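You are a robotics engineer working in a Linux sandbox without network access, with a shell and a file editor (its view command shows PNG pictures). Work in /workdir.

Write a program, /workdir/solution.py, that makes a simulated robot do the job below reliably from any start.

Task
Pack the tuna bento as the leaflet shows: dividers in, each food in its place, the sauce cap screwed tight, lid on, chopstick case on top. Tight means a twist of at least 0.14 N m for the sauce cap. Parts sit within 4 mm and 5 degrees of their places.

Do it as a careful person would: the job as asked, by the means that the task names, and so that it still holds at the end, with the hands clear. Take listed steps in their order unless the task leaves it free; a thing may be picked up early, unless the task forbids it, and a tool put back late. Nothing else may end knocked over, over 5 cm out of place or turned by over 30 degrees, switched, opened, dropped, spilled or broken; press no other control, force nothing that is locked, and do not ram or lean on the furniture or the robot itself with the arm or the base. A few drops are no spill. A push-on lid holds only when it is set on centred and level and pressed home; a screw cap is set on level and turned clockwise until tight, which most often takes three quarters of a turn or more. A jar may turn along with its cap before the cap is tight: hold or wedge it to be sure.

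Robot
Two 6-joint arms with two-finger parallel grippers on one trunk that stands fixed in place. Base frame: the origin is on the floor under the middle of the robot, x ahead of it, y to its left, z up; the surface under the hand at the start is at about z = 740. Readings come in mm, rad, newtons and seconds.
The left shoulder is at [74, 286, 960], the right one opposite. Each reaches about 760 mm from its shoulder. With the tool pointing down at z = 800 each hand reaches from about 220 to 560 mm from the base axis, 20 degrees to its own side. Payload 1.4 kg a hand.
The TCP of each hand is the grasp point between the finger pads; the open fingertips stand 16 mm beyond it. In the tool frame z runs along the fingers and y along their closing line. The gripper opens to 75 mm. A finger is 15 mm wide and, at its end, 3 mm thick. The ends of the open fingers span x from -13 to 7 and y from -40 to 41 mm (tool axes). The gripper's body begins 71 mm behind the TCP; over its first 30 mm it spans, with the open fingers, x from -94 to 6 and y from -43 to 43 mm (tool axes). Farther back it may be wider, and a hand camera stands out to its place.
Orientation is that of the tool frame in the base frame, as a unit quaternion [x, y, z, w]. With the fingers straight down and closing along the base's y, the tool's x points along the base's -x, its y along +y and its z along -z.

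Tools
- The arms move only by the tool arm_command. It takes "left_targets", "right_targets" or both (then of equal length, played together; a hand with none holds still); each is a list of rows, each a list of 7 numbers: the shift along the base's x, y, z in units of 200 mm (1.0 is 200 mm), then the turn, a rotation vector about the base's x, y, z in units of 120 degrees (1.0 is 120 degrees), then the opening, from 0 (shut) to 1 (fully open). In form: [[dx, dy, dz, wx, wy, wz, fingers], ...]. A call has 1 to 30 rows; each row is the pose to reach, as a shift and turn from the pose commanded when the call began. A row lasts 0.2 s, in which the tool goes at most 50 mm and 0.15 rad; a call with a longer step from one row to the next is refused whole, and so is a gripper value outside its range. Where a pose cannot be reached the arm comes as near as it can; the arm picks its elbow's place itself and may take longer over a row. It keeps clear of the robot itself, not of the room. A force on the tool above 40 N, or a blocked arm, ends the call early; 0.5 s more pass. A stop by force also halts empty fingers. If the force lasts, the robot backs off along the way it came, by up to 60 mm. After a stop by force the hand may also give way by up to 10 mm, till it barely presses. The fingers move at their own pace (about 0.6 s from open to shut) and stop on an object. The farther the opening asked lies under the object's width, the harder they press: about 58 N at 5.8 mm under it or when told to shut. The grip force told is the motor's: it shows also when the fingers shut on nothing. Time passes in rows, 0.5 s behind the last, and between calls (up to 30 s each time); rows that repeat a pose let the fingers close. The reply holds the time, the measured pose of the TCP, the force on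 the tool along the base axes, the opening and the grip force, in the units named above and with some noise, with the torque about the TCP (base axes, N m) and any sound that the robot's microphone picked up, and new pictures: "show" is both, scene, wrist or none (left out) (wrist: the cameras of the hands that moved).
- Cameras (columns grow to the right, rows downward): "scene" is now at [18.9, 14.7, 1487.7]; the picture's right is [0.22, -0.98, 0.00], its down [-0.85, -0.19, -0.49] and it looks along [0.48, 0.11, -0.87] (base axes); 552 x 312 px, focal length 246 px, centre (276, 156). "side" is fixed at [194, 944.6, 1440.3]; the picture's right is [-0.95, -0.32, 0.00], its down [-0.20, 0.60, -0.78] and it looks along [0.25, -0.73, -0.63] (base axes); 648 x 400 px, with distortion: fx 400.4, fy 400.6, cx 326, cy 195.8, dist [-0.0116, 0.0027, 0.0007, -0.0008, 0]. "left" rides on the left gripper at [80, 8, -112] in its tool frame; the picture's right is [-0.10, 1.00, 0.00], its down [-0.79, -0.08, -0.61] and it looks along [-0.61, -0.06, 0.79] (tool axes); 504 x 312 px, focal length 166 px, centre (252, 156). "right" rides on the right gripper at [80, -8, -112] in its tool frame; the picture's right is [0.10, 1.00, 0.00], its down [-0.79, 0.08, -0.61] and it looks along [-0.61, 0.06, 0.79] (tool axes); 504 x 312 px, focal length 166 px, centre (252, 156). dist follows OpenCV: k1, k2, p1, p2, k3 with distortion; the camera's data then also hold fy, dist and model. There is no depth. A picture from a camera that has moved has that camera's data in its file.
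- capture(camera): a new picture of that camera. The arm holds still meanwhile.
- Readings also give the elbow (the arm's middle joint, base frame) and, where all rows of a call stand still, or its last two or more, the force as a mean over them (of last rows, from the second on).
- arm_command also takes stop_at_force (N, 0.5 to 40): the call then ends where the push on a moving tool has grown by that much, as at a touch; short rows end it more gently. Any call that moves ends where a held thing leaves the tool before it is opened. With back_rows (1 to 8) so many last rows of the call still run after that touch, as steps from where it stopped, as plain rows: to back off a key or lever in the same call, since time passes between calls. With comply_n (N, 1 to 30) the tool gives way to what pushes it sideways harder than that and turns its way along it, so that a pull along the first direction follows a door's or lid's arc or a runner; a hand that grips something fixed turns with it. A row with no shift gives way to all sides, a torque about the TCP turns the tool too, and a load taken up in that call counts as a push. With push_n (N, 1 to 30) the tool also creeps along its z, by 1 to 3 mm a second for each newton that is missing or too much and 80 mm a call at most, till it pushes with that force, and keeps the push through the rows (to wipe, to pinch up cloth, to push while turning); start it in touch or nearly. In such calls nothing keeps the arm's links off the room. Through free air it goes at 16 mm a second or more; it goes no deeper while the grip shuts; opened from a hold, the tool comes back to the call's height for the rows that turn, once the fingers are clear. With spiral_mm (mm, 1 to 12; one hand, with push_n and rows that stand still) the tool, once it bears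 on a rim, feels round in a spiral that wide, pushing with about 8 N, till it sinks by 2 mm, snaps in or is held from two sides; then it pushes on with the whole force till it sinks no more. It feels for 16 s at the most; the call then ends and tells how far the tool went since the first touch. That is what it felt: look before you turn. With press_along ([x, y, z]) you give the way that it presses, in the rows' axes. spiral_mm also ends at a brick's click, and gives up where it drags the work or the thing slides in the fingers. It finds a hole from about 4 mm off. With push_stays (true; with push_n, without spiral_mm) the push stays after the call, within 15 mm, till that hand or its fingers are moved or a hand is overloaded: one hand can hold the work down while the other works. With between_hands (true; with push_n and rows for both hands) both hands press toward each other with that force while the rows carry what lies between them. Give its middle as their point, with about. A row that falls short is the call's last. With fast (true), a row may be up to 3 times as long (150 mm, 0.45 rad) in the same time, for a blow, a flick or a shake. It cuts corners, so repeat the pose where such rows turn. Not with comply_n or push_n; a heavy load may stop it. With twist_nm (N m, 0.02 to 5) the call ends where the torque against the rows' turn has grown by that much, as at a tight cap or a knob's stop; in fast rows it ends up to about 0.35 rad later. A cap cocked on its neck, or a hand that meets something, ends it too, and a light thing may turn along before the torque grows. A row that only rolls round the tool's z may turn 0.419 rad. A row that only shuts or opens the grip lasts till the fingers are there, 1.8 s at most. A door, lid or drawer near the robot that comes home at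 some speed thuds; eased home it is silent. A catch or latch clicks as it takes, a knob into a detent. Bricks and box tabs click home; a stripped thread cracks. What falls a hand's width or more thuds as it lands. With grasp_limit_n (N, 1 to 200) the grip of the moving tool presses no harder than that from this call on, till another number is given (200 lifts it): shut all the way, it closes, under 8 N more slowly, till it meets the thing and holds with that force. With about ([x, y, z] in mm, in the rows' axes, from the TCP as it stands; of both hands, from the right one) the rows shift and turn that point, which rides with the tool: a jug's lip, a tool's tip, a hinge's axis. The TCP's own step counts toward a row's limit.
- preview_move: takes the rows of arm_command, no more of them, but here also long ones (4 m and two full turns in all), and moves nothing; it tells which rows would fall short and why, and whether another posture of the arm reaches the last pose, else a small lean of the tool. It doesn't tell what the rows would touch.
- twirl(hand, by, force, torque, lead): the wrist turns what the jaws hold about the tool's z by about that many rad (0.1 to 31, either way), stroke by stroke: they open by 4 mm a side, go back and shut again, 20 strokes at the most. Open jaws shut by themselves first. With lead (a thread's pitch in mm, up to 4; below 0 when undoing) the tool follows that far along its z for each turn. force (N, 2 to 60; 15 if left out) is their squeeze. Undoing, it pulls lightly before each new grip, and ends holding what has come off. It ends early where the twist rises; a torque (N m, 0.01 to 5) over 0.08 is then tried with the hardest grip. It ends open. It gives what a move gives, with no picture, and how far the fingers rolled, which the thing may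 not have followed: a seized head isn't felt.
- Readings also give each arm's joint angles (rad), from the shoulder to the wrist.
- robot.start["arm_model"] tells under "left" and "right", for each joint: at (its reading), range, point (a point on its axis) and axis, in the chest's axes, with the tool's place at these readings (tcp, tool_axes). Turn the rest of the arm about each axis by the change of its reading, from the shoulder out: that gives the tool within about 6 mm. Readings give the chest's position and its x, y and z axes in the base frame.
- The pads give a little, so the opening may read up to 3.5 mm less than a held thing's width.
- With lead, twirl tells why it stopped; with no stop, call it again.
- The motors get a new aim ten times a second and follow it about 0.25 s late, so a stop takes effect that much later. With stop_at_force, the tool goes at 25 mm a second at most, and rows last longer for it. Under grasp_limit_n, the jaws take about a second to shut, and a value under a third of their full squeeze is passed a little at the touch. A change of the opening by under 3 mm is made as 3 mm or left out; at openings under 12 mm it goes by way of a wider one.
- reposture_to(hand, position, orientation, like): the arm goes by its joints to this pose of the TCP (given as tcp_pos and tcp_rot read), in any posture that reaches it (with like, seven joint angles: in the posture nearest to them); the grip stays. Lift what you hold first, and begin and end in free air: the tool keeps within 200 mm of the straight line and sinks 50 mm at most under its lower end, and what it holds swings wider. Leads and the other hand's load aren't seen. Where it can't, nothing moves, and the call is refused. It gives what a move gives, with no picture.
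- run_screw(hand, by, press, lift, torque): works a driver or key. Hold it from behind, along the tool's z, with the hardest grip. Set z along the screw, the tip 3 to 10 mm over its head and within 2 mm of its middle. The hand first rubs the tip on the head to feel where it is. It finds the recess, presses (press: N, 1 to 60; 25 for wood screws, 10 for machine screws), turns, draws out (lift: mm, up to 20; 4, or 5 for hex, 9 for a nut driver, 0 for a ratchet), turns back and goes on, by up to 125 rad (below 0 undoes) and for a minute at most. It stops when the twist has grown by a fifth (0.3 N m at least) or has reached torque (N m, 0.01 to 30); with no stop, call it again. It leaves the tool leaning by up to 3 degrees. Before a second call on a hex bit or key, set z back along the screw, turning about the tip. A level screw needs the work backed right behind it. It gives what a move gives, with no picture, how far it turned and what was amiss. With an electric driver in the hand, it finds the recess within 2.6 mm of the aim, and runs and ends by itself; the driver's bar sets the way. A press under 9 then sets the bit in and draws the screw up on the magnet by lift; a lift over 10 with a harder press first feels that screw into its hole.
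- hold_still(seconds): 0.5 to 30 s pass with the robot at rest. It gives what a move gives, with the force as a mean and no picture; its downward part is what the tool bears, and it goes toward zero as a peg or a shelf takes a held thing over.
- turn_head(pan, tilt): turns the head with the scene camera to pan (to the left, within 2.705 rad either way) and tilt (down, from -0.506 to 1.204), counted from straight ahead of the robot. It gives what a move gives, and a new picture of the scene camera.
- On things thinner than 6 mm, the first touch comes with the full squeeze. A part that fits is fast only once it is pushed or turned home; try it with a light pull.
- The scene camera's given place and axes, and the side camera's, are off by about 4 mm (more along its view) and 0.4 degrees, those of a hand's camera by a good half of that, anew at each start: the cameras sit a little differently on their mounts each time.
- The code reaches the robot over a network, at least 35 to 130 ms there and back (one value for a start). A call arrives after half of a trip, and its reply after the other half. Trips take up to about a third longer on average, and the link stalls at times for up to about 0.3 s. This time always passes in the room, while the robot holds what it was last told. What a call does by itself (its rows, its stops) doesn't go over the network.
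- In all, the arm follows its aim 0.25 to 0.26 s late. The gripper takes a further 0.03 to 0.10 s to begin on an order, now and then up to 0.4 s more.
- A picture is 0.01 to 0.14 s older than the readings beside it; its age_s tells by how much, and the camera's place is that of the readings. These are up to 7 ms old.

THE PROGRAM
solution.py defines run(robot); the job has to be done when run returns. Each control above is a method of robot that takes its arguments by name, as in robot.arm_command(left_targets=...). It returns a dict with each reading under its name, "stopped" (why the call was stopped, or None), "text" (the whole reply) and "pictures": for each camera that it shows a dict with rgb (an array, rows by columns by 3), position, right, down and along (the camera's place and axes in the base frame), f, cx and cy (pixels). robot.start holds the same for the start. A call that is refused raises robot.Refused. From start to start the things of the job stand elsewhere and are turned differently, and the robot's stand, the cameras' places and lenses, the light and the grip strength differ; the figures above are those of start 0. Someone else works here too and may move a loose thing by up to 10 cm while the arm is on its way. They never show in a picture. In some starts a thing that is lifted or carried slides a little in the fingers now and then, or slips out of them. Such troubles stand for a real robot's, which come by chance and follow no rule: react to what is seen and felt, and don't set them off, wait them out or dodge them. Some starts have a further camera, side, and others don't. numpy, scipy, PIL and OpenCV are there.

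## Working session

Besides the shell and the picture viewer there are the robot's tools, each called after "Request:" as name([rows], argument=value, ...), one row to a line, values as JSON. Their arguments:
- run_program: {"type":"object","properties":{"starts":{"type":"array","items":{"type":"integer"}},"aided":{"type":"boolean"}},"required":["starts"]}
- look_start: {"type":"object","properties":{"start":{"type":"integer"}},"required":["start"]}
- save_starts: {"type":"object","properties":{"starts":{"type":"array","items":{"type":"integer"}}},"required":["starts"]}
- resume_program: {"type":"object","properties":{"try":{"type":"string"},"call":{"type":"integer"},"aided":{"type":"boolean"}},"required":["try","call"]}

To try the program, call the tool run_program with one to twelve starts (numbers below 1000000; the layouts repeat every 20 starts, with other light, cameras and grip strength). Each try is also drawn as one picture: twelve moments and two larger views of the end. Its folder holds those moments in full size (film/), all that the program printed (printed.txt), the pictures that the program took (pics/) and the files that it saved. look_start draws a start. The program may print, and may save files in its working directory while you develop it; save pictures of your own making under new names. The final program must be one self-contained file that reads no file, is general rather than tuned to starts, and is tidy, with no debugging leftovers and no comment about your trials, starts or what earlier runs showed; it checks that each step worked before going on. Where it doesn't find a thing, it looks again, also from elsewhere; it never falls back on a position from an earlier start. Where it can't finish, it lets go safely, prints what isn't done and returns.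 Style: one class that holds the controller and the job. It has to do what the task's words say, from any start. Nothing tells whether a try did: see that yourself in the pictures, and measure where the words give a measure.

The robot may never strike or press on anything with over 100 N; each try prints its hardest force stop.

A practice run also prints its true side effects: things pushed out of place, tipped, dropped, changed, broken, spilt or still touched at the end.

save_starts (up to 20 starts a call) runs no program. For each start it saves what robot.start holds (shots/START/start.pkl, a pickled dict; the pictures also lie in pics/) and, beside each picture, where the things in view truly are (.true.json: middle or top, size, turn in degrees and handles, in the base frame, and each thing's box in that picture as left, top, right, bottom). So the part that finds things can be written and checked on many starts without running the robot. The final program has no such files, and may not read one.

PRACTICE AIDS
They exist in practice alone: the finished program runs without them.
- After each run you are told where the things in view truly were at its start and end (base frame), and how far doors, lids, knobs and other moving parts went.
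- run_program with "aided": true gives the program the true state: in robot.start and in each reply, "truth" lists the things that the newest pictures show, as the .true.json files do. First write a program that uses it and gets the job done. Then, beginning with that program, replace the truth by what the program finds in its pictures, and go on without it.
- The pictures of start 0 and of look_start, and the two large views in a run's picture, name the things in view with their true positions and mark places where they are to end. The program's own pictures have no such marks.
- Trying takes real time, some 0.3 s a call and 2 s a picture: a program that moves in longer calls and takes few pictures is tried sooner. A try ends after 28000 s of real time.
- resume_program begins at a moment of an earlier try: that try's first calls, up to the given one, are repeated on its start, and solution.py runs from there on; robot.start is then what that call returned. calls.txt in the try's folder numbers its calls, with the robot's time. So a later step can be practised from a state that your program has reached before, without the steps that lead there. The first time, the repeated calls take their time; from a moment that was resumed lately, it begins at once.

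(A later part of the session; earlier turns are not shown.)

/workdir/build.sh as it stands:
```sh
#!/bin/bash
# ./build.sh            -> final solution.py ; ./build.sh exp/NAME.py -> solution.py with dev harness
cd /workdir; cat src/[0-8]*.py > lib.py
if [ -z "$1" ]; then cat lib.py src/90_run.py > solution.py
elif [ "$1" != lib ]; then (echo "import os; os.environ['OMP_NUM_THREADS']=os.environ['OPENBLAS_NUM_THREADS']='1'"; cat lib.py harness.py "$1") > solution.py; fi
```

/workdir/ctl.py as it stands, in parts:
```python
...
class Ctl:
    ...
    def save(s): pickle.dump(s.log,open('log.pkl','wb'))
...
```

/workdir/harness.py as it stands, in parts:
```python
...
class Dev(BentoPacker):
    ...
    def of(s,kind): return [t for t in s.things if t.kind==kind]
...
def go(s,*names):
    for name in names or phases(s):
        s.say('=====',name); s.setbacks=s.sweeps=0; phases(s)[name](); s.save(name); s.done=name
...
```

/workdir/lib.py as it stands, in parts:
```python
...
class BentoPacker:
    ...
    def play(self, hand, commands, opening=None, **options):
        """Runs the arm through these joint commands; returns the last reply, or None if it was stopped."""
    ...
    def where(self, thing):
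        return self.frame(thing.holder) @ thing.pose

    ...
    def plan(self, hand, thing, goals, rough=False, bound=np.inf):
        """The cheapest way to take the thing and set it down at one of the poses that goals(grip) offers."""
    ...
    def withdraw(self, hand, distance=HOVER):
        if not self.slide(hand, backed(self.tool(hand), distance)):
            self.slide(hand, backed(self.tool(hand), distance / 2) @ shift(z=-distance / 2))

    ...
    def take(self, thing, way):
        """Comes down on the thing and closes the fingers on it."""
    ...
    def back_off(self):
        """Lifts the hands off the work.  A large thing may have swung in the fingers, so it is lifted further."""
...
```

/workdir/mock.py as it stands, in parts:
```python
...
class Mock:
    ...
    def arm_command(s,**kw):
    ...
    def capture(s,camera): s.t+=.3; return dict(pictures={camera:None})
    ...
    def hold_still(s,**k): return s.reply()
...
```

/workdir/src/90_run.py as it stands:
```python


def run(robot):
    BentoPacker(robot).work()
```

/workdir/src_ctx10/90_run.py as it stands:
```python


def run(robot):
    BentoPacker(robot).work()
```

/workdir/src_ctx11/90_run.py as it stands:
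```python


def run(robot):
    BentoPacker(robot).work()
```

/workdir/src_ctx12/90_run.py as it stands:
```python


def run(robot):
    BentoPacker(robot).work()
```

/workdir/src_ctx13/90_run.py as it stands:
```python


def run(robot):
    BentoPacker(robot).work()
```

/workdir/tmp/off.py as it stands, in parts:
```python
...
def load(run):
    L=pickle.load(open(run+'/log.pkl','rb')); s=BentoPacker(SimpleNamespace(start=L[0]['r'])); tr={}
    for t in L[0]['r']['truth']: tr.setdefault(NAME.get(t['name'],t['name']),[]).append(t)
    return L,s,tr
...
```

```bash
cd /workdir && cat tmp/g2.py; python - <<'E'
import pickle
def calls(p):
    f=open(p,'rb'); out=[]
    while True:
        try: out.append(pickle.load(f))
        except EOFError: return out
C=calls('runs/043_start327/calls.pkl')
# find omelette event
for i,(n,name,kw,r) in enumerate(C):
    if name=='arm_command' and 'right_targets' in kw and abs(r.get('right_width',0)-41.4)<.25 and r['right_grip_force']<2 and kw['right_targets'][-1][6]*75>42.5:
        for m in C[i-2:i+4]:
            print(m[0],m[1],{k:v for k,v in m[2].items() if 'targets' not in k},len(m[2].get('right_targets',[])),[round(x,4) for x in m[2].get('right_targets',[[0]])[-1]],m[3]['t'],m[3]['right_width'],m[3]['right_grip_force'])
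        print()
print(C[i][3]['text'])
import collections
D=collections.defaultdict(list)
for a,b in zip(C,C[1:]): D[b[1]].append(b[3].get('t',0)-a[3].get('t',0))
for k,v in D.items(): print(k,len(v),min(v),sorted(v)[len(v)//2])
print([ (c[1],list(c[3])) for c in C if c[1]=='capture'][:1])
E
```

```text
import sys; sys.path.insert(0,'tmp')
from rp import stream
import numpy as np
for a in sys.argv[1:]:
    run,lo,hi,hand=a.split(':'); d='runs/'+run.replace('_','_start'); print('--',a); t0=None
    for n,name,kw,r in stream(d+'/calls.pkl'):
        if 't' in r:
            if int(lo)<=n<=int(hi):
                rows=kw.get(hand+'_targets',[]); print(n,name[:3],len(rows),'dt %.1f'%(r['t']-t0),'open %.1f'%(rows[-1][6]*75 if rows else -1),{k:v for k,v in kw.items() if 'targets' not in k and name=='arm_command'} or '','w',r[hand+'_width'],'F',r[hand+'_grip_force'],'ft',r[hand+'_ft_force'],'z',r[hand+'_tcp_pos'][2],r['stopped'] or '')
            t0=r['t']
130 arm_command {} 3 [0.0, 0.0, 0.0, 0.0, -0.0, 0.0, 0.0] 252.1 40.3 5.7
131 arm_command {} 3 [0.0, 0.0, 0.0, 0.0, -0.0, 0.0, 0.8267] 253.5 62.3 0.1
132 arm_command {'grasp_limit_n': 3.5} 3 [0.0, 0.0, 0.0, 0.0, -0.0, 0.0, 0.5733] 255.9 41.4 1.4
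133 arm_command {} 3 [0.0, 0.0, 0.0, 0.0, -0.0, 0.0, 0.5307] 257.5 40.2 0.1
134 arm_command {} 3 [0.0, 0.0, 0.0, 0.0, -0.0, 0.0, 0.488] 258.8 37.0 3.9
135 arm_command {} 3 [0.0, 0.0, 0.0, 0.0, -0.0, 0.0, 0.0] 260.0 37.0 4.7

150 arm_command {} 3 [0.0, 0.0, 0.0, 0.0, -0.0, 0.0, 0.0] 281.7 37.2 3.6
151 arm_command {} 3 [0.0, 0.0, 0.0, 0.0, -0.0, 0.0, 0.8267] 283.1 62.2 0.1
152 arm_command {'grasp_limit_n': 3.5} 3 [0.0, 0.0, 0.0, 0.0, -0.0, 0.0, 0.5733] 285.8 41.2 0.0
153 arm_command {} 3 [0.0, 0.0, 0.0, 0.0, -0.0, 0.0, 0.5307] 287.2 38.4 0.9
154 arm_command {} 3 [0.0, 0.0, 0.0, 0.0, -0.0, 0.0, 0.488] 288.6 35.8 9.7
155 arm_command {} 3 [0.0, 0.0, 0.0, 0.0, -0.0, 0.0, 0.0] 289.9 36.3 7.7

155 arm_command {} 3 [0.0, 0.0, 0.0, 0.0, -0.0, 0.0, 0.0] 289.9 36.3 7.7
156 arm_command {} 3 [0.0, 0.0, 0.0, 0.0, -0.0, 0.0, 0.8267] 291.3 62.3 0.1
157 arm_command {'grasp_limit_n': 3.5} 3 [0.0, 0.0, 0.0, 0.0, -0.0, 0.0, 0.5733] 293.7 41.3 0.0
158 arm_command {} 3 [0.0, 0.0, 0.0, 0.0, -0.0, 0.0, 0.5307] 294.9 38.4 0.4
159 arm_command {} 3 [0.0, 0.0, 0.0, 0.0, -0.0, 0.0, 0.488] 296.5 37.1 3.3
160 arm_command {} 3 [0.0, 0.0, 0.0, 0.0, -0.0, 0.0, 0.0] 297.7 37.1 3.7

360 arm_command {} 5 [-0.0037, -0.0017, -0.106, 0.0006, -0.0022, 0.0095, 0.8267] 589.0 60.3 0.0Traceback (most recent call last):
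  File "<stdin>", line 12, in <module>
KeyError: 't'
```

```bash
cd /workdir && cat > solution.py <<'E'
import numpy as np, pickle
def run(robot):
    def cmd(w,dz=0,n=1,**k):
        r=robot.arm_command(right_targets=[[0,0,dz/200*(i+1)/n,0,0,0,w/75] for i in range(n)],**k); return r
    def show(r): return '%.2f:%.1f/%.1f'%(r['t'],r['right_width'],r['right_grip_force'])
    r=robot.preview_move(right_targets=[[0,0,0,0,0,0,1]]); print(list(r), r['text'])
    r=cmd(75); print(show(r))
    r=robot.capture(camera='right'); print(list(r)); 
    if 't' in r: print(show(r))
    r=robot.capture(camera='right')
    if 't' in r: print(show(r))
    r=robot.hold_still(seconds=0.5); print(show(r))
    for lim,ask,dz in ((3.5,0,2),(3.5,30,-2),(1,0,2),(7,0,-2),(200,30,2),(3.5,0,0)):
        r=cmd(75,0,1,grasp_limit_n=200); out=[show(r)]
        out.append(show(cmd(ask,dz,1,grasp_limit_n=lim)))
        for _ in range(7): out.append(show(robot.hold_still(seconds=0.5)))
        print(lim,ask,dz,*out)
E
```

```text
(no output)
```

Request:
run_program(starts=[207], aided=true)

```text
start 207: the program ran to its end; ended at 64 s after 59 calls; force stops 0; side effects: none; picture: runs/044_start207/film.png
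truly, at the start (base frame, mm): bento box middle [541.0, 205.0, 777.0], turned 71.0 degrees; long divider middle [386.0, 221.0, 767.0], turned -89.0 degrees; bento lid middle [442.0, 655.0, 761.0], turned -97.0 degrees; short divider middle [348.0, 221.0, 767.0], turned -89.0 degrees; short divider middle [310.0, 220.0, 767.0], turned -89.0 degrees; rice ball middle [538.0, -6.0, 764.0], turned 19.0 degrees; omelette slice middle [490.0, -179.0, 761.0], turned -167.0 degrees; cucumber roll middle [328.0, -101.0, 762.0], turned 112.0 degrees; rice ball middle [644.0, 12.0, 755.0], turned -162.0 degrees; omelette slice middle [440.0, -184.0, 761.0], turned 24.0 degrees; cucumber roll middle [294.0, -26.0, 762.0], turned 102.0 degrees; seared tuna slice middle [401.0, -62.0, 758.0], turned -88.0 degrees; seared tuna slice middle [469.0, -58.0, 758.0], turned -69.0 degrees; seared tuna slice middle [478.0, -122.0, 758.0], turned -89.0 degrees; bean cup middle [596.0, -231.0, 758.0], turned -122.0 degrees; ginger cup middle [373.0, -214.0, 763.0], turned 157.0 degrees
truly, at the end (base frame, mm): bento box middle [541.0, 205.0, 777.0], turned 71.0 degrees; long divider middle [386.0, 221.0, 767.0], turned -89.0 degrees; bento lid middle [442.0, 655.0, 761.0], turned -97.0 degrees; short divider middle [348.0, 221.0, 767.0], turned -89.0 degrees; short divider middle [310.0, 220.0, 767.0], turned -89.0 degrees; rice ball middle [538.0, -6.0, 764.0], turned 19.0 degrees; omelette slice middle [490.0, -179.0, 761.0], turned -167.0 degrees; cucumber roll middle [328.0, -101.0, 762.0], turned 112.0 degrees; rice ball middle [644.0, 12.0, 755.0], turned -162.0 degrees; omelette slice middle [440.0, -184.0, 761.0], turned 24.0 degrees; cucumber roll middle [294.0, -26.0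, 762.0], turned 102.0 degrees; seared tuna slice middle [401.0, -62.0, 758.0], turned -88.0 degrees; seared tuna slice middle [469.0, -58.0, 758.0], turned -69.0 degrees; seared tuna slice middle [478.0, -122.0, 758.0], turned -89.0 degrees; bean cup middle [596.0, -231.0, 758.0], turned -122.0 degrees; ginger cup middle [373.0, -214.0, 763.0], turned 157.0 degrees
['stopped', 'text', 'every row is in reach', 'truth', 'pictures'] every row is in reach
0.90:74.9/0.1
['stopped', 'text', 'taken', 'truth', 'pictures']
2.10:74.9/0.0
3.5 0 2 2.80:74.9/0.0 4.10:57.4/0.0 5.20:42.2/0.1 6.30:27.4/0.1 7.30:8.4/0.1 8.40:0.8/0.0 9.50:0.8/0.0 10.60:0.8/0.0 11.60:0.8/0.1
3.5 30 -2 12.80:74.9/0.2 13.60:66.1/0.2 14.70:47.9/0.7 15.70:33.1/0.0 16.80:30.0/0.1 17.90:30.0/0.1 18.90:30.0/0.1 20.00:30.0/0.0 21.10:30.0/0.1
1 0 2 22.20:74.9/0.1 23.00:66.1/0.0 24.10:50.9/0.1 25.10:33.4/0.0 26.20:17.9/0.1 27.30:0.0/0.1 28.30:0.0/0.1 29.40:0.0/0.1 30.50:0.0/0.2
7 0 -2 31.70:74.5/0.0 32.90:56.6/0.1 34.00:41.8/0.1 35.10:27.0/0.0 36.20:7.6/0.1 37.20:0.0/0.1 38.30:0.0/0.1 39.40:0.0/0.1 40.60:0.0/0.0
200 30 2 41.80:74.9/0.2 42.60:30.4/0.1 43.70:30.4/0.0 44.70:30.4/0.1 45.80:30.4/0.0 46.90:30.4/0.1 47.90:30.4/0.1 49.00:30.4/0.1 50.10:30.4/0.2
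3.5 0 0 51.20:74.9/0.1 56.40:0.0/0.0 57.50:0.0/0.0 58.60:0.0/0.1 59.70:0.0/0.1 60.80:0.0/0.0 61.80:0.0/0.1 62.90:0.0/0.0 64.00:0.0/0.1
```

```bash
cd /workdir && cat > solution.py <<'E'
import numpy as np, pickle, os
def run(robot):
    mode=int(os.getcwd().split('start')[-1])//20%10; rng=np.random.default_rng(mode); out=[]
    def cmd(w,dz=0,n=1,**k):
        r=robot.arm_command(right_targets=[[0,0,dz/200*(i+1)/n,0,0,0,w/75] for i in range(n)],**k); return r
    def rd(r): return (r['t'],r['right_width'],r['right_grip_force'])
    lim=[3.5,200,3.5,200][mode]
    for i in range(250):
        a=rd(cmd(60,-2,3,grasp_limit_n=200)); 
        d=rng.uniform(0.5,13) if mode<2 else 3.0*rng.integers(1,5)
        ask=(60 if mode<2 else a[1])-d
        b=rd(cmd(ask,2,1,grasp_limit_n=lim)); c=rd(robot.hold_still(seconds=0.5))
        out.append((ask,*a,*b,*c))
    np.save('g.npy',np.array(out))
E
```

```text
(no output)
```

Request:
run_program(starts=[207,227,247,267], aided=true)

```text
start 207: the program ran to its end; ended at 866 s after 750 calls; force stops 0; side effects: none; picture: runs/045_start207/film.png
truly, at the start (base frame, mm): bento box middle [541.0, 205.0, 777.0], turned 71.0 degrees; long divider middle [386.0, 221.0, 767.0], turned -89.0 degrees; bento lid middle [442.0, 655.0, 761.0], turned -97.0 degrees; short divider middle [348.0, 221.0, 767.0], turned -89.0 degrees; short divider middle [310.0, 220.0, 767.0], turned -89.0 degrees; rice ball middle [538.0, -6.0, 764.0], turned 19.0 degrees; omelette slice middle [490.0, -179.0, 761.0], turned -167.0 degrees; cucumber roll middle [328.0, -101.0, 762.0], turned 112.0 degrees; rice ball middle [644.0, 12.0, 755.0], turned -162.0 degrees; omelette slice middle [440.0, -184.0, 761.0],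 turned 24.0 degrees; cucumber roll middle [294.0, -26.0, 762.0], turned 102.0 degrees; seared tuna slice middle [401.0, -62.0, 758.0], turned -88.0 degrees; seared tuna slice middle [469.0, -58.0, 758.0], turned -69.0 degrees; seared tuna slice middle [478.0, -122.0, 758.0], turned -89.0 degrees; bean cup middle [596.0, -231.0, 758.0], turned -122.0 degrees; ginger cup middle [373.0, -214.0, 763.0], turned 157.0 degrees
truly, at the end (base frame, mm): bento box middle [541.0, 205.0, 777.0], turned 71.0 degrees; long divider middle [386.0, 221.0, 767.0], turned -89.0 degrees; bento lid middle [442.0, 655.0, 761.0], turned -97.0 degrees; short divider middle [348.0, 221.0, 767.0], turned -89.0 degrees; short divider middle [310.0, 220.0, 767.0], turned -89.0 degrees; rice ball middle [538.0, -6.0, 764.0], turned 19.0 degrees; omelette slice middle [490.0, -179.0, 761.0], turned -167.0 degrees; cucumber roll middle [328.0, -101.0, 762.0], turned 112.0 degrees; rice ball middle [644.0, 12.0, 755.0], turned -162.0 degrees; omelette slice middle [440.0, -184.0, 761.0], turned 24.0 degrees; cucumber roll middle [294.0, -26.0, 762.0], turned 102.0 degrees; seared tuna slice middle [401.0, -62.0, 758.0], turned -88.0 degrees; seared tuna slice middle [469.0, -58.0, 758.0], turned -69.0 degrees; seared tuna slice middle [478.0, -122.0, 758.0], turned -89.0 degrees; bean cup middle [596.0, -231.0, 758.0], turned -122.0 degrees; ginger cup middle [373.0, -214.0, 763.0], turned 157.0 degrees

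start 227: the program ran to its end; ended at 928 s after 750 calls; force stops 0; side effects: none; picture: runs/045_start227/film.png
truly, at the start (base frame, mm): bento box middle [541.0, 205.0, 777.0], turned 71.0 degrees; long divider middle [386.0, 221.0, 767.0], turned -89.0 degrees; bento lid middle [442.0, 655.0, 761.0], turned -97.0 degrees; short divider middle [348.0, 221.0, 767.0], turned -89.0 degrees; short divider middle [310.0, 220.0, 767.0], turned -89.0 degrees; rice ball middle [538.0, -6.0, 764.0], turned 19.0 degrees; omelette slice middle [490.0, -179.0, 761.0], turned -167.0 degrees; cucumber roll middle [328.0, -101.0, 762.0], turned 112.0 degrees; rice ball middle [644.0, 12.0, 755.0], turned -162.0 degrees; omelette slice middle [440.0, -184.0, 761.0], turned 24.0 degrees; cucumber roll middle [294.0, -26.0, 762.0], turned 102.0 degrees; seared tuna slice middle [401.0, -62.0, 758.0], turned -88.0 degrees; seared tuna slice middle [469.0, -58.0, 758.0], turned -69.0 degrees; seared tuna slice middle [478.0, -122.0, 758.0], turned -89.0 degrees; bean cup middle [596.0, -231.0, 758.0], turned -122.0 degrees; ginger cup middle [373.0, -214.0, 763.0], turned 157.0 degrees
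truly, at the end (base frame, mm): bento box middle [541.0, 205.0, 777.0], turned 71.0 degrees; long divider middle [386.0, 221.0, 767.0], turned -89.0 degrees; bento lid middle [442.0, 655.0, 761.0], turned -97.0 degrees; short divider middle [348.0, 221.0, 767.0], turned -89.0 degrees; short divider middle [310.0, 220.0, 767.0], turned -89.0 degrees; rice ball middle [538.0, -6.0, 764.0], turned 19.0 degrees; omelette slice middle [490.0, -179.0, 761.0], turned -167.0 degrees; cucumber roll middle [328.0, -101.0, 762.0], turned 112.0 degrees; rice ball middle [644.0, 12.0, 755.0], turned -162.0 degrees; omelette slice middle [440.0, -184.0, 761.0], turned 24.0 degrees; cucumber roll middle [294.0, -26.0, 762.0], turned 102.0 degrees; seared tuna slice middle [401.0, -62.0, 758.0], turned -88.0 degrees; seared tuna slice middle [469.0, -58.0, 758.0], turned -69.0 degrees; seared tuna slice middle [478.0, -122.0, 758.0], turned -89.0 degrees; bean cup middle [596.0, -231.0, 758.0], turned -122.0 degrees; ginger cup middle [373.0, -214.0, 763.0], turned 157.0 degrees

start 247: the program ran to its end; ended at 924 s after 750 calls; force stops 0; side effects: none; picture: runs/045_start247/film.png
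truly, at the start (base frame, mm): bento box middle [541.0, 205.0, 777.0], turned 71.0 degrees; long divider middle [386.0, 221.0, 767.0], turned -89.0 degrees; bento lid middle [442.0, 655.0, 761.0], turned -97.0 degrees; short divider middle [348.0, 221.0, 767.0], turned -89.0 degrees; short divider middle [310.0, 220.0, 767.0], turned -89.0 degrees; rice ball middle [538.0, -6.0, 764.0], turned 19.0 degrees; omelette slice middle [490.0, -179.0, 761.0], turned -167.0 degrees; cucumber roll middle [328.0, -101.0, 762.0], turned 112.0 degrees; rice ball middle [644.0, 12.0, 755.0], turned -162.0 degrees; omelette slice middle [440.0, -184.0, 761.0], turned 24.0 degrees; cucumber roll middle [294.0, -26.0, 762.0], turned 102.0 degrees; seared tuna slice middle [401.0, -62.0, 758.0], turned -88.0 degrees; seared tuna slice middle [469.0, -58.0, 758.0], turned -69.0 degrees; seared tuna slice middle [478.0, -122.0, 758.0], turned -89.0 degrees; bean cup middle [596.0, -231.0, 758.0], turned -122.0 degrees; ginger cup middle [373.0, -214.0, 763.0], turned 157.0 degrees
truly, at the end (base frame, mm): bento box middle [541.0, 205.0, 777.0], turned 71.0 degrees; long divider middle [386.0, 221.0, 767.0], turned -89.0 degrees; bento lid middle [442.0, 655.0, 761.0], turned -97.0 degrees; short divider middle [348.0, 221.0, 767.0], turned -89.0 degrees; short divider middle [310.0, 220.0, 767.0], turned -89.0 degrees; rice ball middle [538.0, -6.0, 764.0], turned 19.0 degrees; omelette slice middle [490.0, -179.0, 761.0], turned -167.0 degrees; cucumber roll middle [328.0, -101.0, 762.0], turned 112.0 degrees; rice ball middle [644.0, 12.0, 755.0], turned -162.0 degrees; omelette slice middle [440.0, -184.0, 761.0], turned 24.0 degrees; cucumber roll middle [294.0, -26.0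, 762.0], turned 102.0 degrees; seared tuna slice middle [401.0, -62.0, 758.0], turned -88.0 degrees; seared tuna slice middle [469.0, -58.0, 758.0], turned -69.0 degrees; seared tuna slice middle [478.0, -122.0, 758.0], turned -89.0 degrees; bean cup middle [596.0, -231.0, 758.0], turned -122.0 degrees; ginger cup middle [373.0, -214.0, 763.0], turned 157.0 degrees

start 267: the program ran to its end; ended at 875 s after 750 calls; force stops 0; side effects: none; picture: runs/045_start267/film.png
truly, at the start (base frame, mm): bento box middle [541.0, 205.0, 777.0], turned 71.0 degrees; long divider middle [386.0, 221.0, 767.0], turned -89.0 degrees; bento lid middle [442.0, 655.0, 761.0], turned -97.0 degrees; short divider middle [348.0, 221.0, 767.0], turned -89.0 degrees; short divider middle [310.0, 220.0, 767.0], turned -89.0 degrees; rice ball middle [538.0, -6.0, 764.0], turned 19.0 degrees; omelette slice middle [490.0, -179.0, 761.0], turned -167.0 degrees; cucumber roll middle [328.0, -101.0, 762.0], turned 112.0 degrees; rice ball middle [644.0, 12.0, 755.0], turned -162.0 degrees; omelette slice middle [440.0, -184.0, 761.0], turned 24.0 degrees; cucumber roll middle [294.0, -26.0, 762.0], turned 102.0 degrees; seared tuna slice middle [401.0, -62.0, 758.0], turned -88.0 degrees; seared tuna slice middle [469.0, -58.0, 758.0], turned -69.0 degrees; seared tuna slice middle [478.0, -122.0, 758.0], turned -89.0 degrees; bean cup middle [596.0, -231.0, 758.0], turned -122.0 degrees; ginger cup middle [373.0, -214.0, 763.0], turned 157.0 degrees
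truly, at the end (base frame, mm): bento box middle [541.0, 205.0, 777.0], turned 71.0 degrees; long divider middle [386.0, 221.0, 767.0], turned -89.0 degrees; bento lid middle [442.0, 655.0, 761.0], turned -97.0 degrees; short divider middle [348.0, 221.0, 767.0], turned -89.0 degrees; short divider middle [310.0, 220.0, 767.0], turned -89.0 degrees; rice ball middle [538.0, -6.0, 764.0], turned 19.0 degrees; omelette slice middle [490.0, -179.0, 761.0], turned -167.0 degrees; cucumber roll middle [328.0, -101.0, 762.0], turned 112.0 degrees; rice ball middle [644.0, 12.0, 755.0], turned -162.0 degrees; omelette slice middle [440.0, -184.0, 761.0], turned 24.0 degrees; cucumber roll middle [294.0, -26.0, 762.0], turned 102.0 degrees; seared tuna slice middle [401.0, -62.0, 758.0], turned -88.0 degrees; seared tuna slice middle [469.0, -58.0, 758.0], turned -69.0 degrees; seared tuna slice middle [478.0, -122.0, 758.0], turned -89.0 degrees; bean cup middle [596.0, -231.0, 758.0], turned -122.0 degrees; ginger cup middle [373.0, -214.0, 763.0], turned 157.0 degrees
```

```bash
cd /workdir && python - <<'E'
import numpy as np
np.set_printoptions(precision=1,suppress=True,linewidth=200)
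for s in (207,227,247,267):
    G=np.load(f'runs/045_start{s}/g.npy'); ask,t0,w0,f0,t1,w1,f1,t2,w2,f2=G.T
    print('==',s,'start widths',np.unique(w0.round(1),return_counts=True))
    d=w0-ask
    print(' dt',np.percentile(t1-t0,[0,10,50,90,100]),' end-ask',np.percentile(w2-ask,[0,1,5,25,50,75,95,99,100]),' mid-ask',np.percentile(w1-ask,[0,1,5,25,50,75,95,99,100]))
    o=np.argsort(d)
    if s<240:
        for lo in range(-1,15,1):
            k=(d>=lo)&(d<lo+1)
            if k.any(): print('  d',lo,'moved mid',np.sort((w0-w1)[k])[::max(1,k.sum()//8)],'end',np.sort((w0-w2)[k])[::max(1,k.sum()//8)])
    else:
        for lo in (3,6,9,12):
            k=abs(d-lo)<.1; print('  d',lo,'mid',np.percentile((w0-w1)[k],[0,5,25,50,75,95,100]),'end',np.percentile((w0-w2)[k],[0,5,25,50,75,95,100]))
    k=(f1>2)|(f2>2)|(f0>2); print(np.c_[d,w0-w1,f1,w0-w2,f2,f0][k][:12])
E
```

```text
== 207 start widths (array([58.5, 58.9, 59.3, 59.7, 60. , 60.4]), array([  1,   7,   9,  11, 202,  20]))
 dt [0.7 0.8 1.3 1.3 1.5]  end-ask [-2.1 -1.9 -1.7 -1.1 -0.3  0.4  1.   1.2  1.4]  mid-ask [-2.5 -2.  -1.7 -0.9 -0.1  0.6  2.   3.1  3.9]
  d 0 moved mid [0. 0. 0. 0. 0. 0. 0. 0. 0.] end [0. 0. 0. 0. 0. 0. 0. 0. 0.]
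  d 1 moved mid [0.  0.7 0.7 1.1 1.1 1.1 1.1 3.  3.  3.8] end [0.  0.7 0.7 1.1 1.1 1.1 1.1 1.1 3.  3. ]
  d 2 moved mid [0.7 1.1 3.  3.  3.  3.1 4.1 4.1 4.1 4.1] end [0.7 1.1 3.  3.  3.  3.1 4.1 4.1 4.1 4.1]
  d 3 moved mid [3.  3.  3.  3.8 4.1 4.1 4.1 4.2] end [3.  3.  3.  3.8 4.1 4.1 4.1 4.2]
  d 4 moved mid [3.  3.8 4.1 4.1 4.1 4.2 6.  6.1] end [3.  3.8 4.1 4.1 4.1 4.2 6.  6.1]
  d 5 moved mid [4.1 6.  6.  6.  6.8 6.8 6.8 7.2 7.2] end [4.1 6.  6.  6.  6.8 6.8 6.8 7.2 7.2]
  d 6 moved mid [5.7 5.7 6.  6.  6.8 6.9 7.2 7.2 7.2 7.2] end [5.7 5.7 6.  6.  6.8 6.9 7.2 7.2 7.2 7.2]
  d 7 moved mid [6.8 6.9 7.2 7.2 7.2 7.2 7.2 9.1 9.1 9.1 9.1] end [6.8 6.9 7.2 7.2 7.2 7.2 7.2 9.1 9.1 9.1 9.1]
  d 8 moved mid [ 7.2  7.2  9.1  9.1  9.8  9.8 10.2 10.2 10.2] end [ 7.2  7.2  9.1  9.1  9.8  9.8 10.2 10.2 10.2]
  d 9 moved mid [ 9.1  9.1  9.1  9.1  9.1  9.8  9.8  9.9 10.2 10.2 10.2] end [ 9.1  9.1  9.1  9.1  9.1  9.8  9.8  9.9 10.2 10.2 10.2]
  d 10 moved mid [ 9.1  9.1  9.8  9.8  9.8  9.9 10.2 10.2 10.2 12.1 12.1] end [ 9.1  9.1  9.8  9.8  9.9 10.2 10.2 10.2 10.2 12.1 12.1]
  d 11 moved mid [ 8.7  9.1  9.8 10.2 10.2 12.1 12.1 12.9 13.3 13.3 13.3] end [11.8 12.1 12.1 12.1 12.9 12.9 12.9 13.3 13.3 13.3 13.3]
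  d 12 moved mid [ 9.1  9.8 10.2 10.2 11.7 12.9 12.9 12.9 12.9 13.3] end [11.7 12.1 12.1 12.9 12.9 12.9 12.9 13.3 13.3 13.3]
[]
== 227 start widths (array([60.]), array([250]))
 dt [0.8 0.8 1.3 1.4 1.5]  end-ask [-1.1 -1.  -0.6 -0.2  0.   0.3  0.8  1.6  1.8]  mid-ask [-1.1 -1.  -0.6 -0.2  0.   0.3  0.8  1.6  1.8]
  d 0 moved mid [0. 0. 0. 0. 0. 0. 0. 0. 0. 0.] end [0. 0. 0. 0. 0. 0. 0. 0. 0. 0.]
  d 1 moved mid [0. 0. 0. 0. 0. 0. 0. 0. 0. 0. 3. 3. 3.] end [0. 0. 0. 0. 0. 0. 0. 0. 0. 0. 3. 3. 3.]
  d 2 moved mid [3. 3. 3. 3. 3. 3. 3. 3. 3. 3. 3. 3.] end [3. 3. 3. 3. 3. 3. 3. 3. 3. 3. 3. 3.]
  d 3 moved mid [3. 3. 3. 3. 3. 4. 4. 4. 4. 4. 4. 4.] end [3. 3. 3. 3. 3. 4. 4. 4. 4. 4. 4. 4.]
  d 4 moved mid [4. 4. 4. 4. 4. 4. 4. 4. 5.] end [4. 4. 4. 4. 4. 4. 4. 4. 5.]
  d 5 moved mid [5.  5.  5.  5.  5.  5.  5.  5.  5.9 5.9 5.9 5.9] end [5.  5.  5.  5.  5.  5.  5.  5.  5.9 5.9 5.9 5.9]
  d 6 moved mid [5.9 5.9 5.9 5.9 5.9 7.  7.  7.  7.  7.  7. ] end [5.9 5.9 5.9 5.9 5.9 7.  7.  7.  7.  7.  7. ]
  d 7 moved mid [7. 7. 7. 7. 7. 7. 8. 8. 8.] end [7. 7. 7. 7. 7. 7. 8. 8. 8.]
  d 8 moved mid [8. 8. 8. 8. 8. 8. 9. 9. 9. 9. 9.] end [8. 8. 8. 8. 8. 8. 9. 9. 9. 9. 9.]
  d 9 moved mid [ 9.   9.   9.  10.1 10.1 10.1 10.1 10.1 10.1 10.1] end [ 9.   9.   9.  10.1 10.1 10.1 10.1 10.1 10.1 10.1]
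  d 10 moved mid [10.1 10.1 10.1 10.1 10.1 11.  11.  11.  11. ] end [10.1 10.1 10.1 10.1 10.1 11.  11.  11.  11. ]
  d 11 moved mid [11. 11. 11. 11. 11. 12. 12. 12.] end [11. 11. 11. 11. 11. 12. 12. 12.]
  d 12 moved mid [12. 12. 12. 12. 13. 13. 13. 13. 13. 13.] end [12. 12. 12. 12. 13. 13. 13. 13. 13. 13.]
[]
== 247 start widths (array([59.4, 59.6, 59.9, 60.2, 60.5]), array([21, 81, 68, 62, 18]))
 dt [0.8 0.8 1.3 1.4 1.5]  end-ask [-1.2 -1.2 -1.2 -1.  -0.9  0.   0.3  0.4  0.5]  mid-ask [-1.2 -1.2 -1.2 -1.  -0.8  0.   2.   3.   3.1]
  d 3 mid [2.8 2.8 3.  3.9 3.9 4.2 4.2] end [2.8 2.8 3.  3.9 3.9 4.2 4.2]
  d 6 mid [5.8 5.8 5.9 7.  7.  7.  7. ] end [5.8 5.8 5.9 7.  7.  7.  7. ]
  d 9 mid [ 8.6  8.7  9.   9.8 10.  10.1 10.1] end [ 8.6  8.7  9.   9.8 10.  10.1 10.1]
  d 12 mid [ 8.9  9.3 10.5 12.  12.9 13.2 13.2] end [11.5 11.7 12.  12.9 13.1 13.2 13.2]
[]
== 267 start widths (array([60.]), array([250]))
 dt [0.7 0.8 1.2 1.3 1.4]  end-ask [0. 0. 0. 0. 0. 0. 0. 0. 0.]  mid-ask [0. 0. 0. 0. 0. 0. 0. 0. 0.]
  d 3 mid [3. 3. 3. 3. 3. 3. 3.] end [3. 3. 3. 3. 3. 3. 3.]
  d 6 mid [6. 6. 6. 6. 6. 6. 6.] end [6. 6. 6. 6. 6. 6. 6.]
  d 9 mid [9. 9. 9. 9. 9. 9. 9.] end [9. 9. 9. 9. 9. 9. 9.]
  d 12 mid [12. 12. 12. 12. 12. 12. 12.] end [12. 12. 12. 12. 12. 12. 12.]
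[]
```

```bash
cd /workdir && cat > exp/g2.py <<'E'
class Done(Exception): pass
def experiment(s):
    s.quiet=True; go(s,'survey'); mode=[0,1,2,3,4,2,3,1][int(os.getcwd().split('start')[-1])//20%10]
    def grasp(hand,th,g):
        out=[]; arm=s.arms[hand]; W=g.width; soft=th.kind=='roll'; D=4.5 if soft else 2.2; k=.9 if soft else 3.2; touch=[]
        def do(w,**k):
            s.play(hand,[arm.command],w,**k); return arm.width,arm.squeeze
        start={2:W+4,3:W+1}.get(mode,g.opening)
        if mode in(2,3): do(W+8,grasp_limit_n=200); do(start)
        for rep in range(70):
            if mode==0: r=do(0,grasp_limit_n=3.5)
            elif mode==4: r=do(0,grasp_limit_n=1)
            else: r=do(W-D,grasp_limit_n=200)
            out.append(r); touch.append(r[0]+r[1]/k if r[1]>.4 else r[0]-3); do(start)
            if len(touch)>3 and max(touch[-2:])<np.median(touch[:3])-1.3: break
        o=np.array(out); print('GRIP',mode,th.kind,W,'n',len(o),'w',np.percentile(o[:,0],[0,50,100]),'F',np.percentile(o[:,1],[0,50,100]),'last',' '.join('%.1f/%.1f'%r for r in out[-5:])); do(g.opening); raise Done
    s.grasp=grasp
    for kind in ('tuna','omelette','roll','tuna','omelette','roll','tuna','rice ball'):
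        ths=[t for t in s.of(kind) if t.pose is not None and not t.doubtful and not t.tries]
        ways=[(s.plan(h,t,lambda g:(s.where(t)[None],np.array([2.*(g.width<28)])),False,8),t) for t in ths for h in ['right','left']]
        ways=[w for w in ways if w[0]]
        if not ways: continue
        w,th=min(ways,key=lambda w:w[0].cost+(w[0].hand=='left')); th.tries=1
        try: s.take(th,w)
        except Done: s.withdraw(w.hand)
        except RuntimeError as e: print(e); s.back_off()
E
./build.sh exp/g2.py
```

```text
(no output)
```

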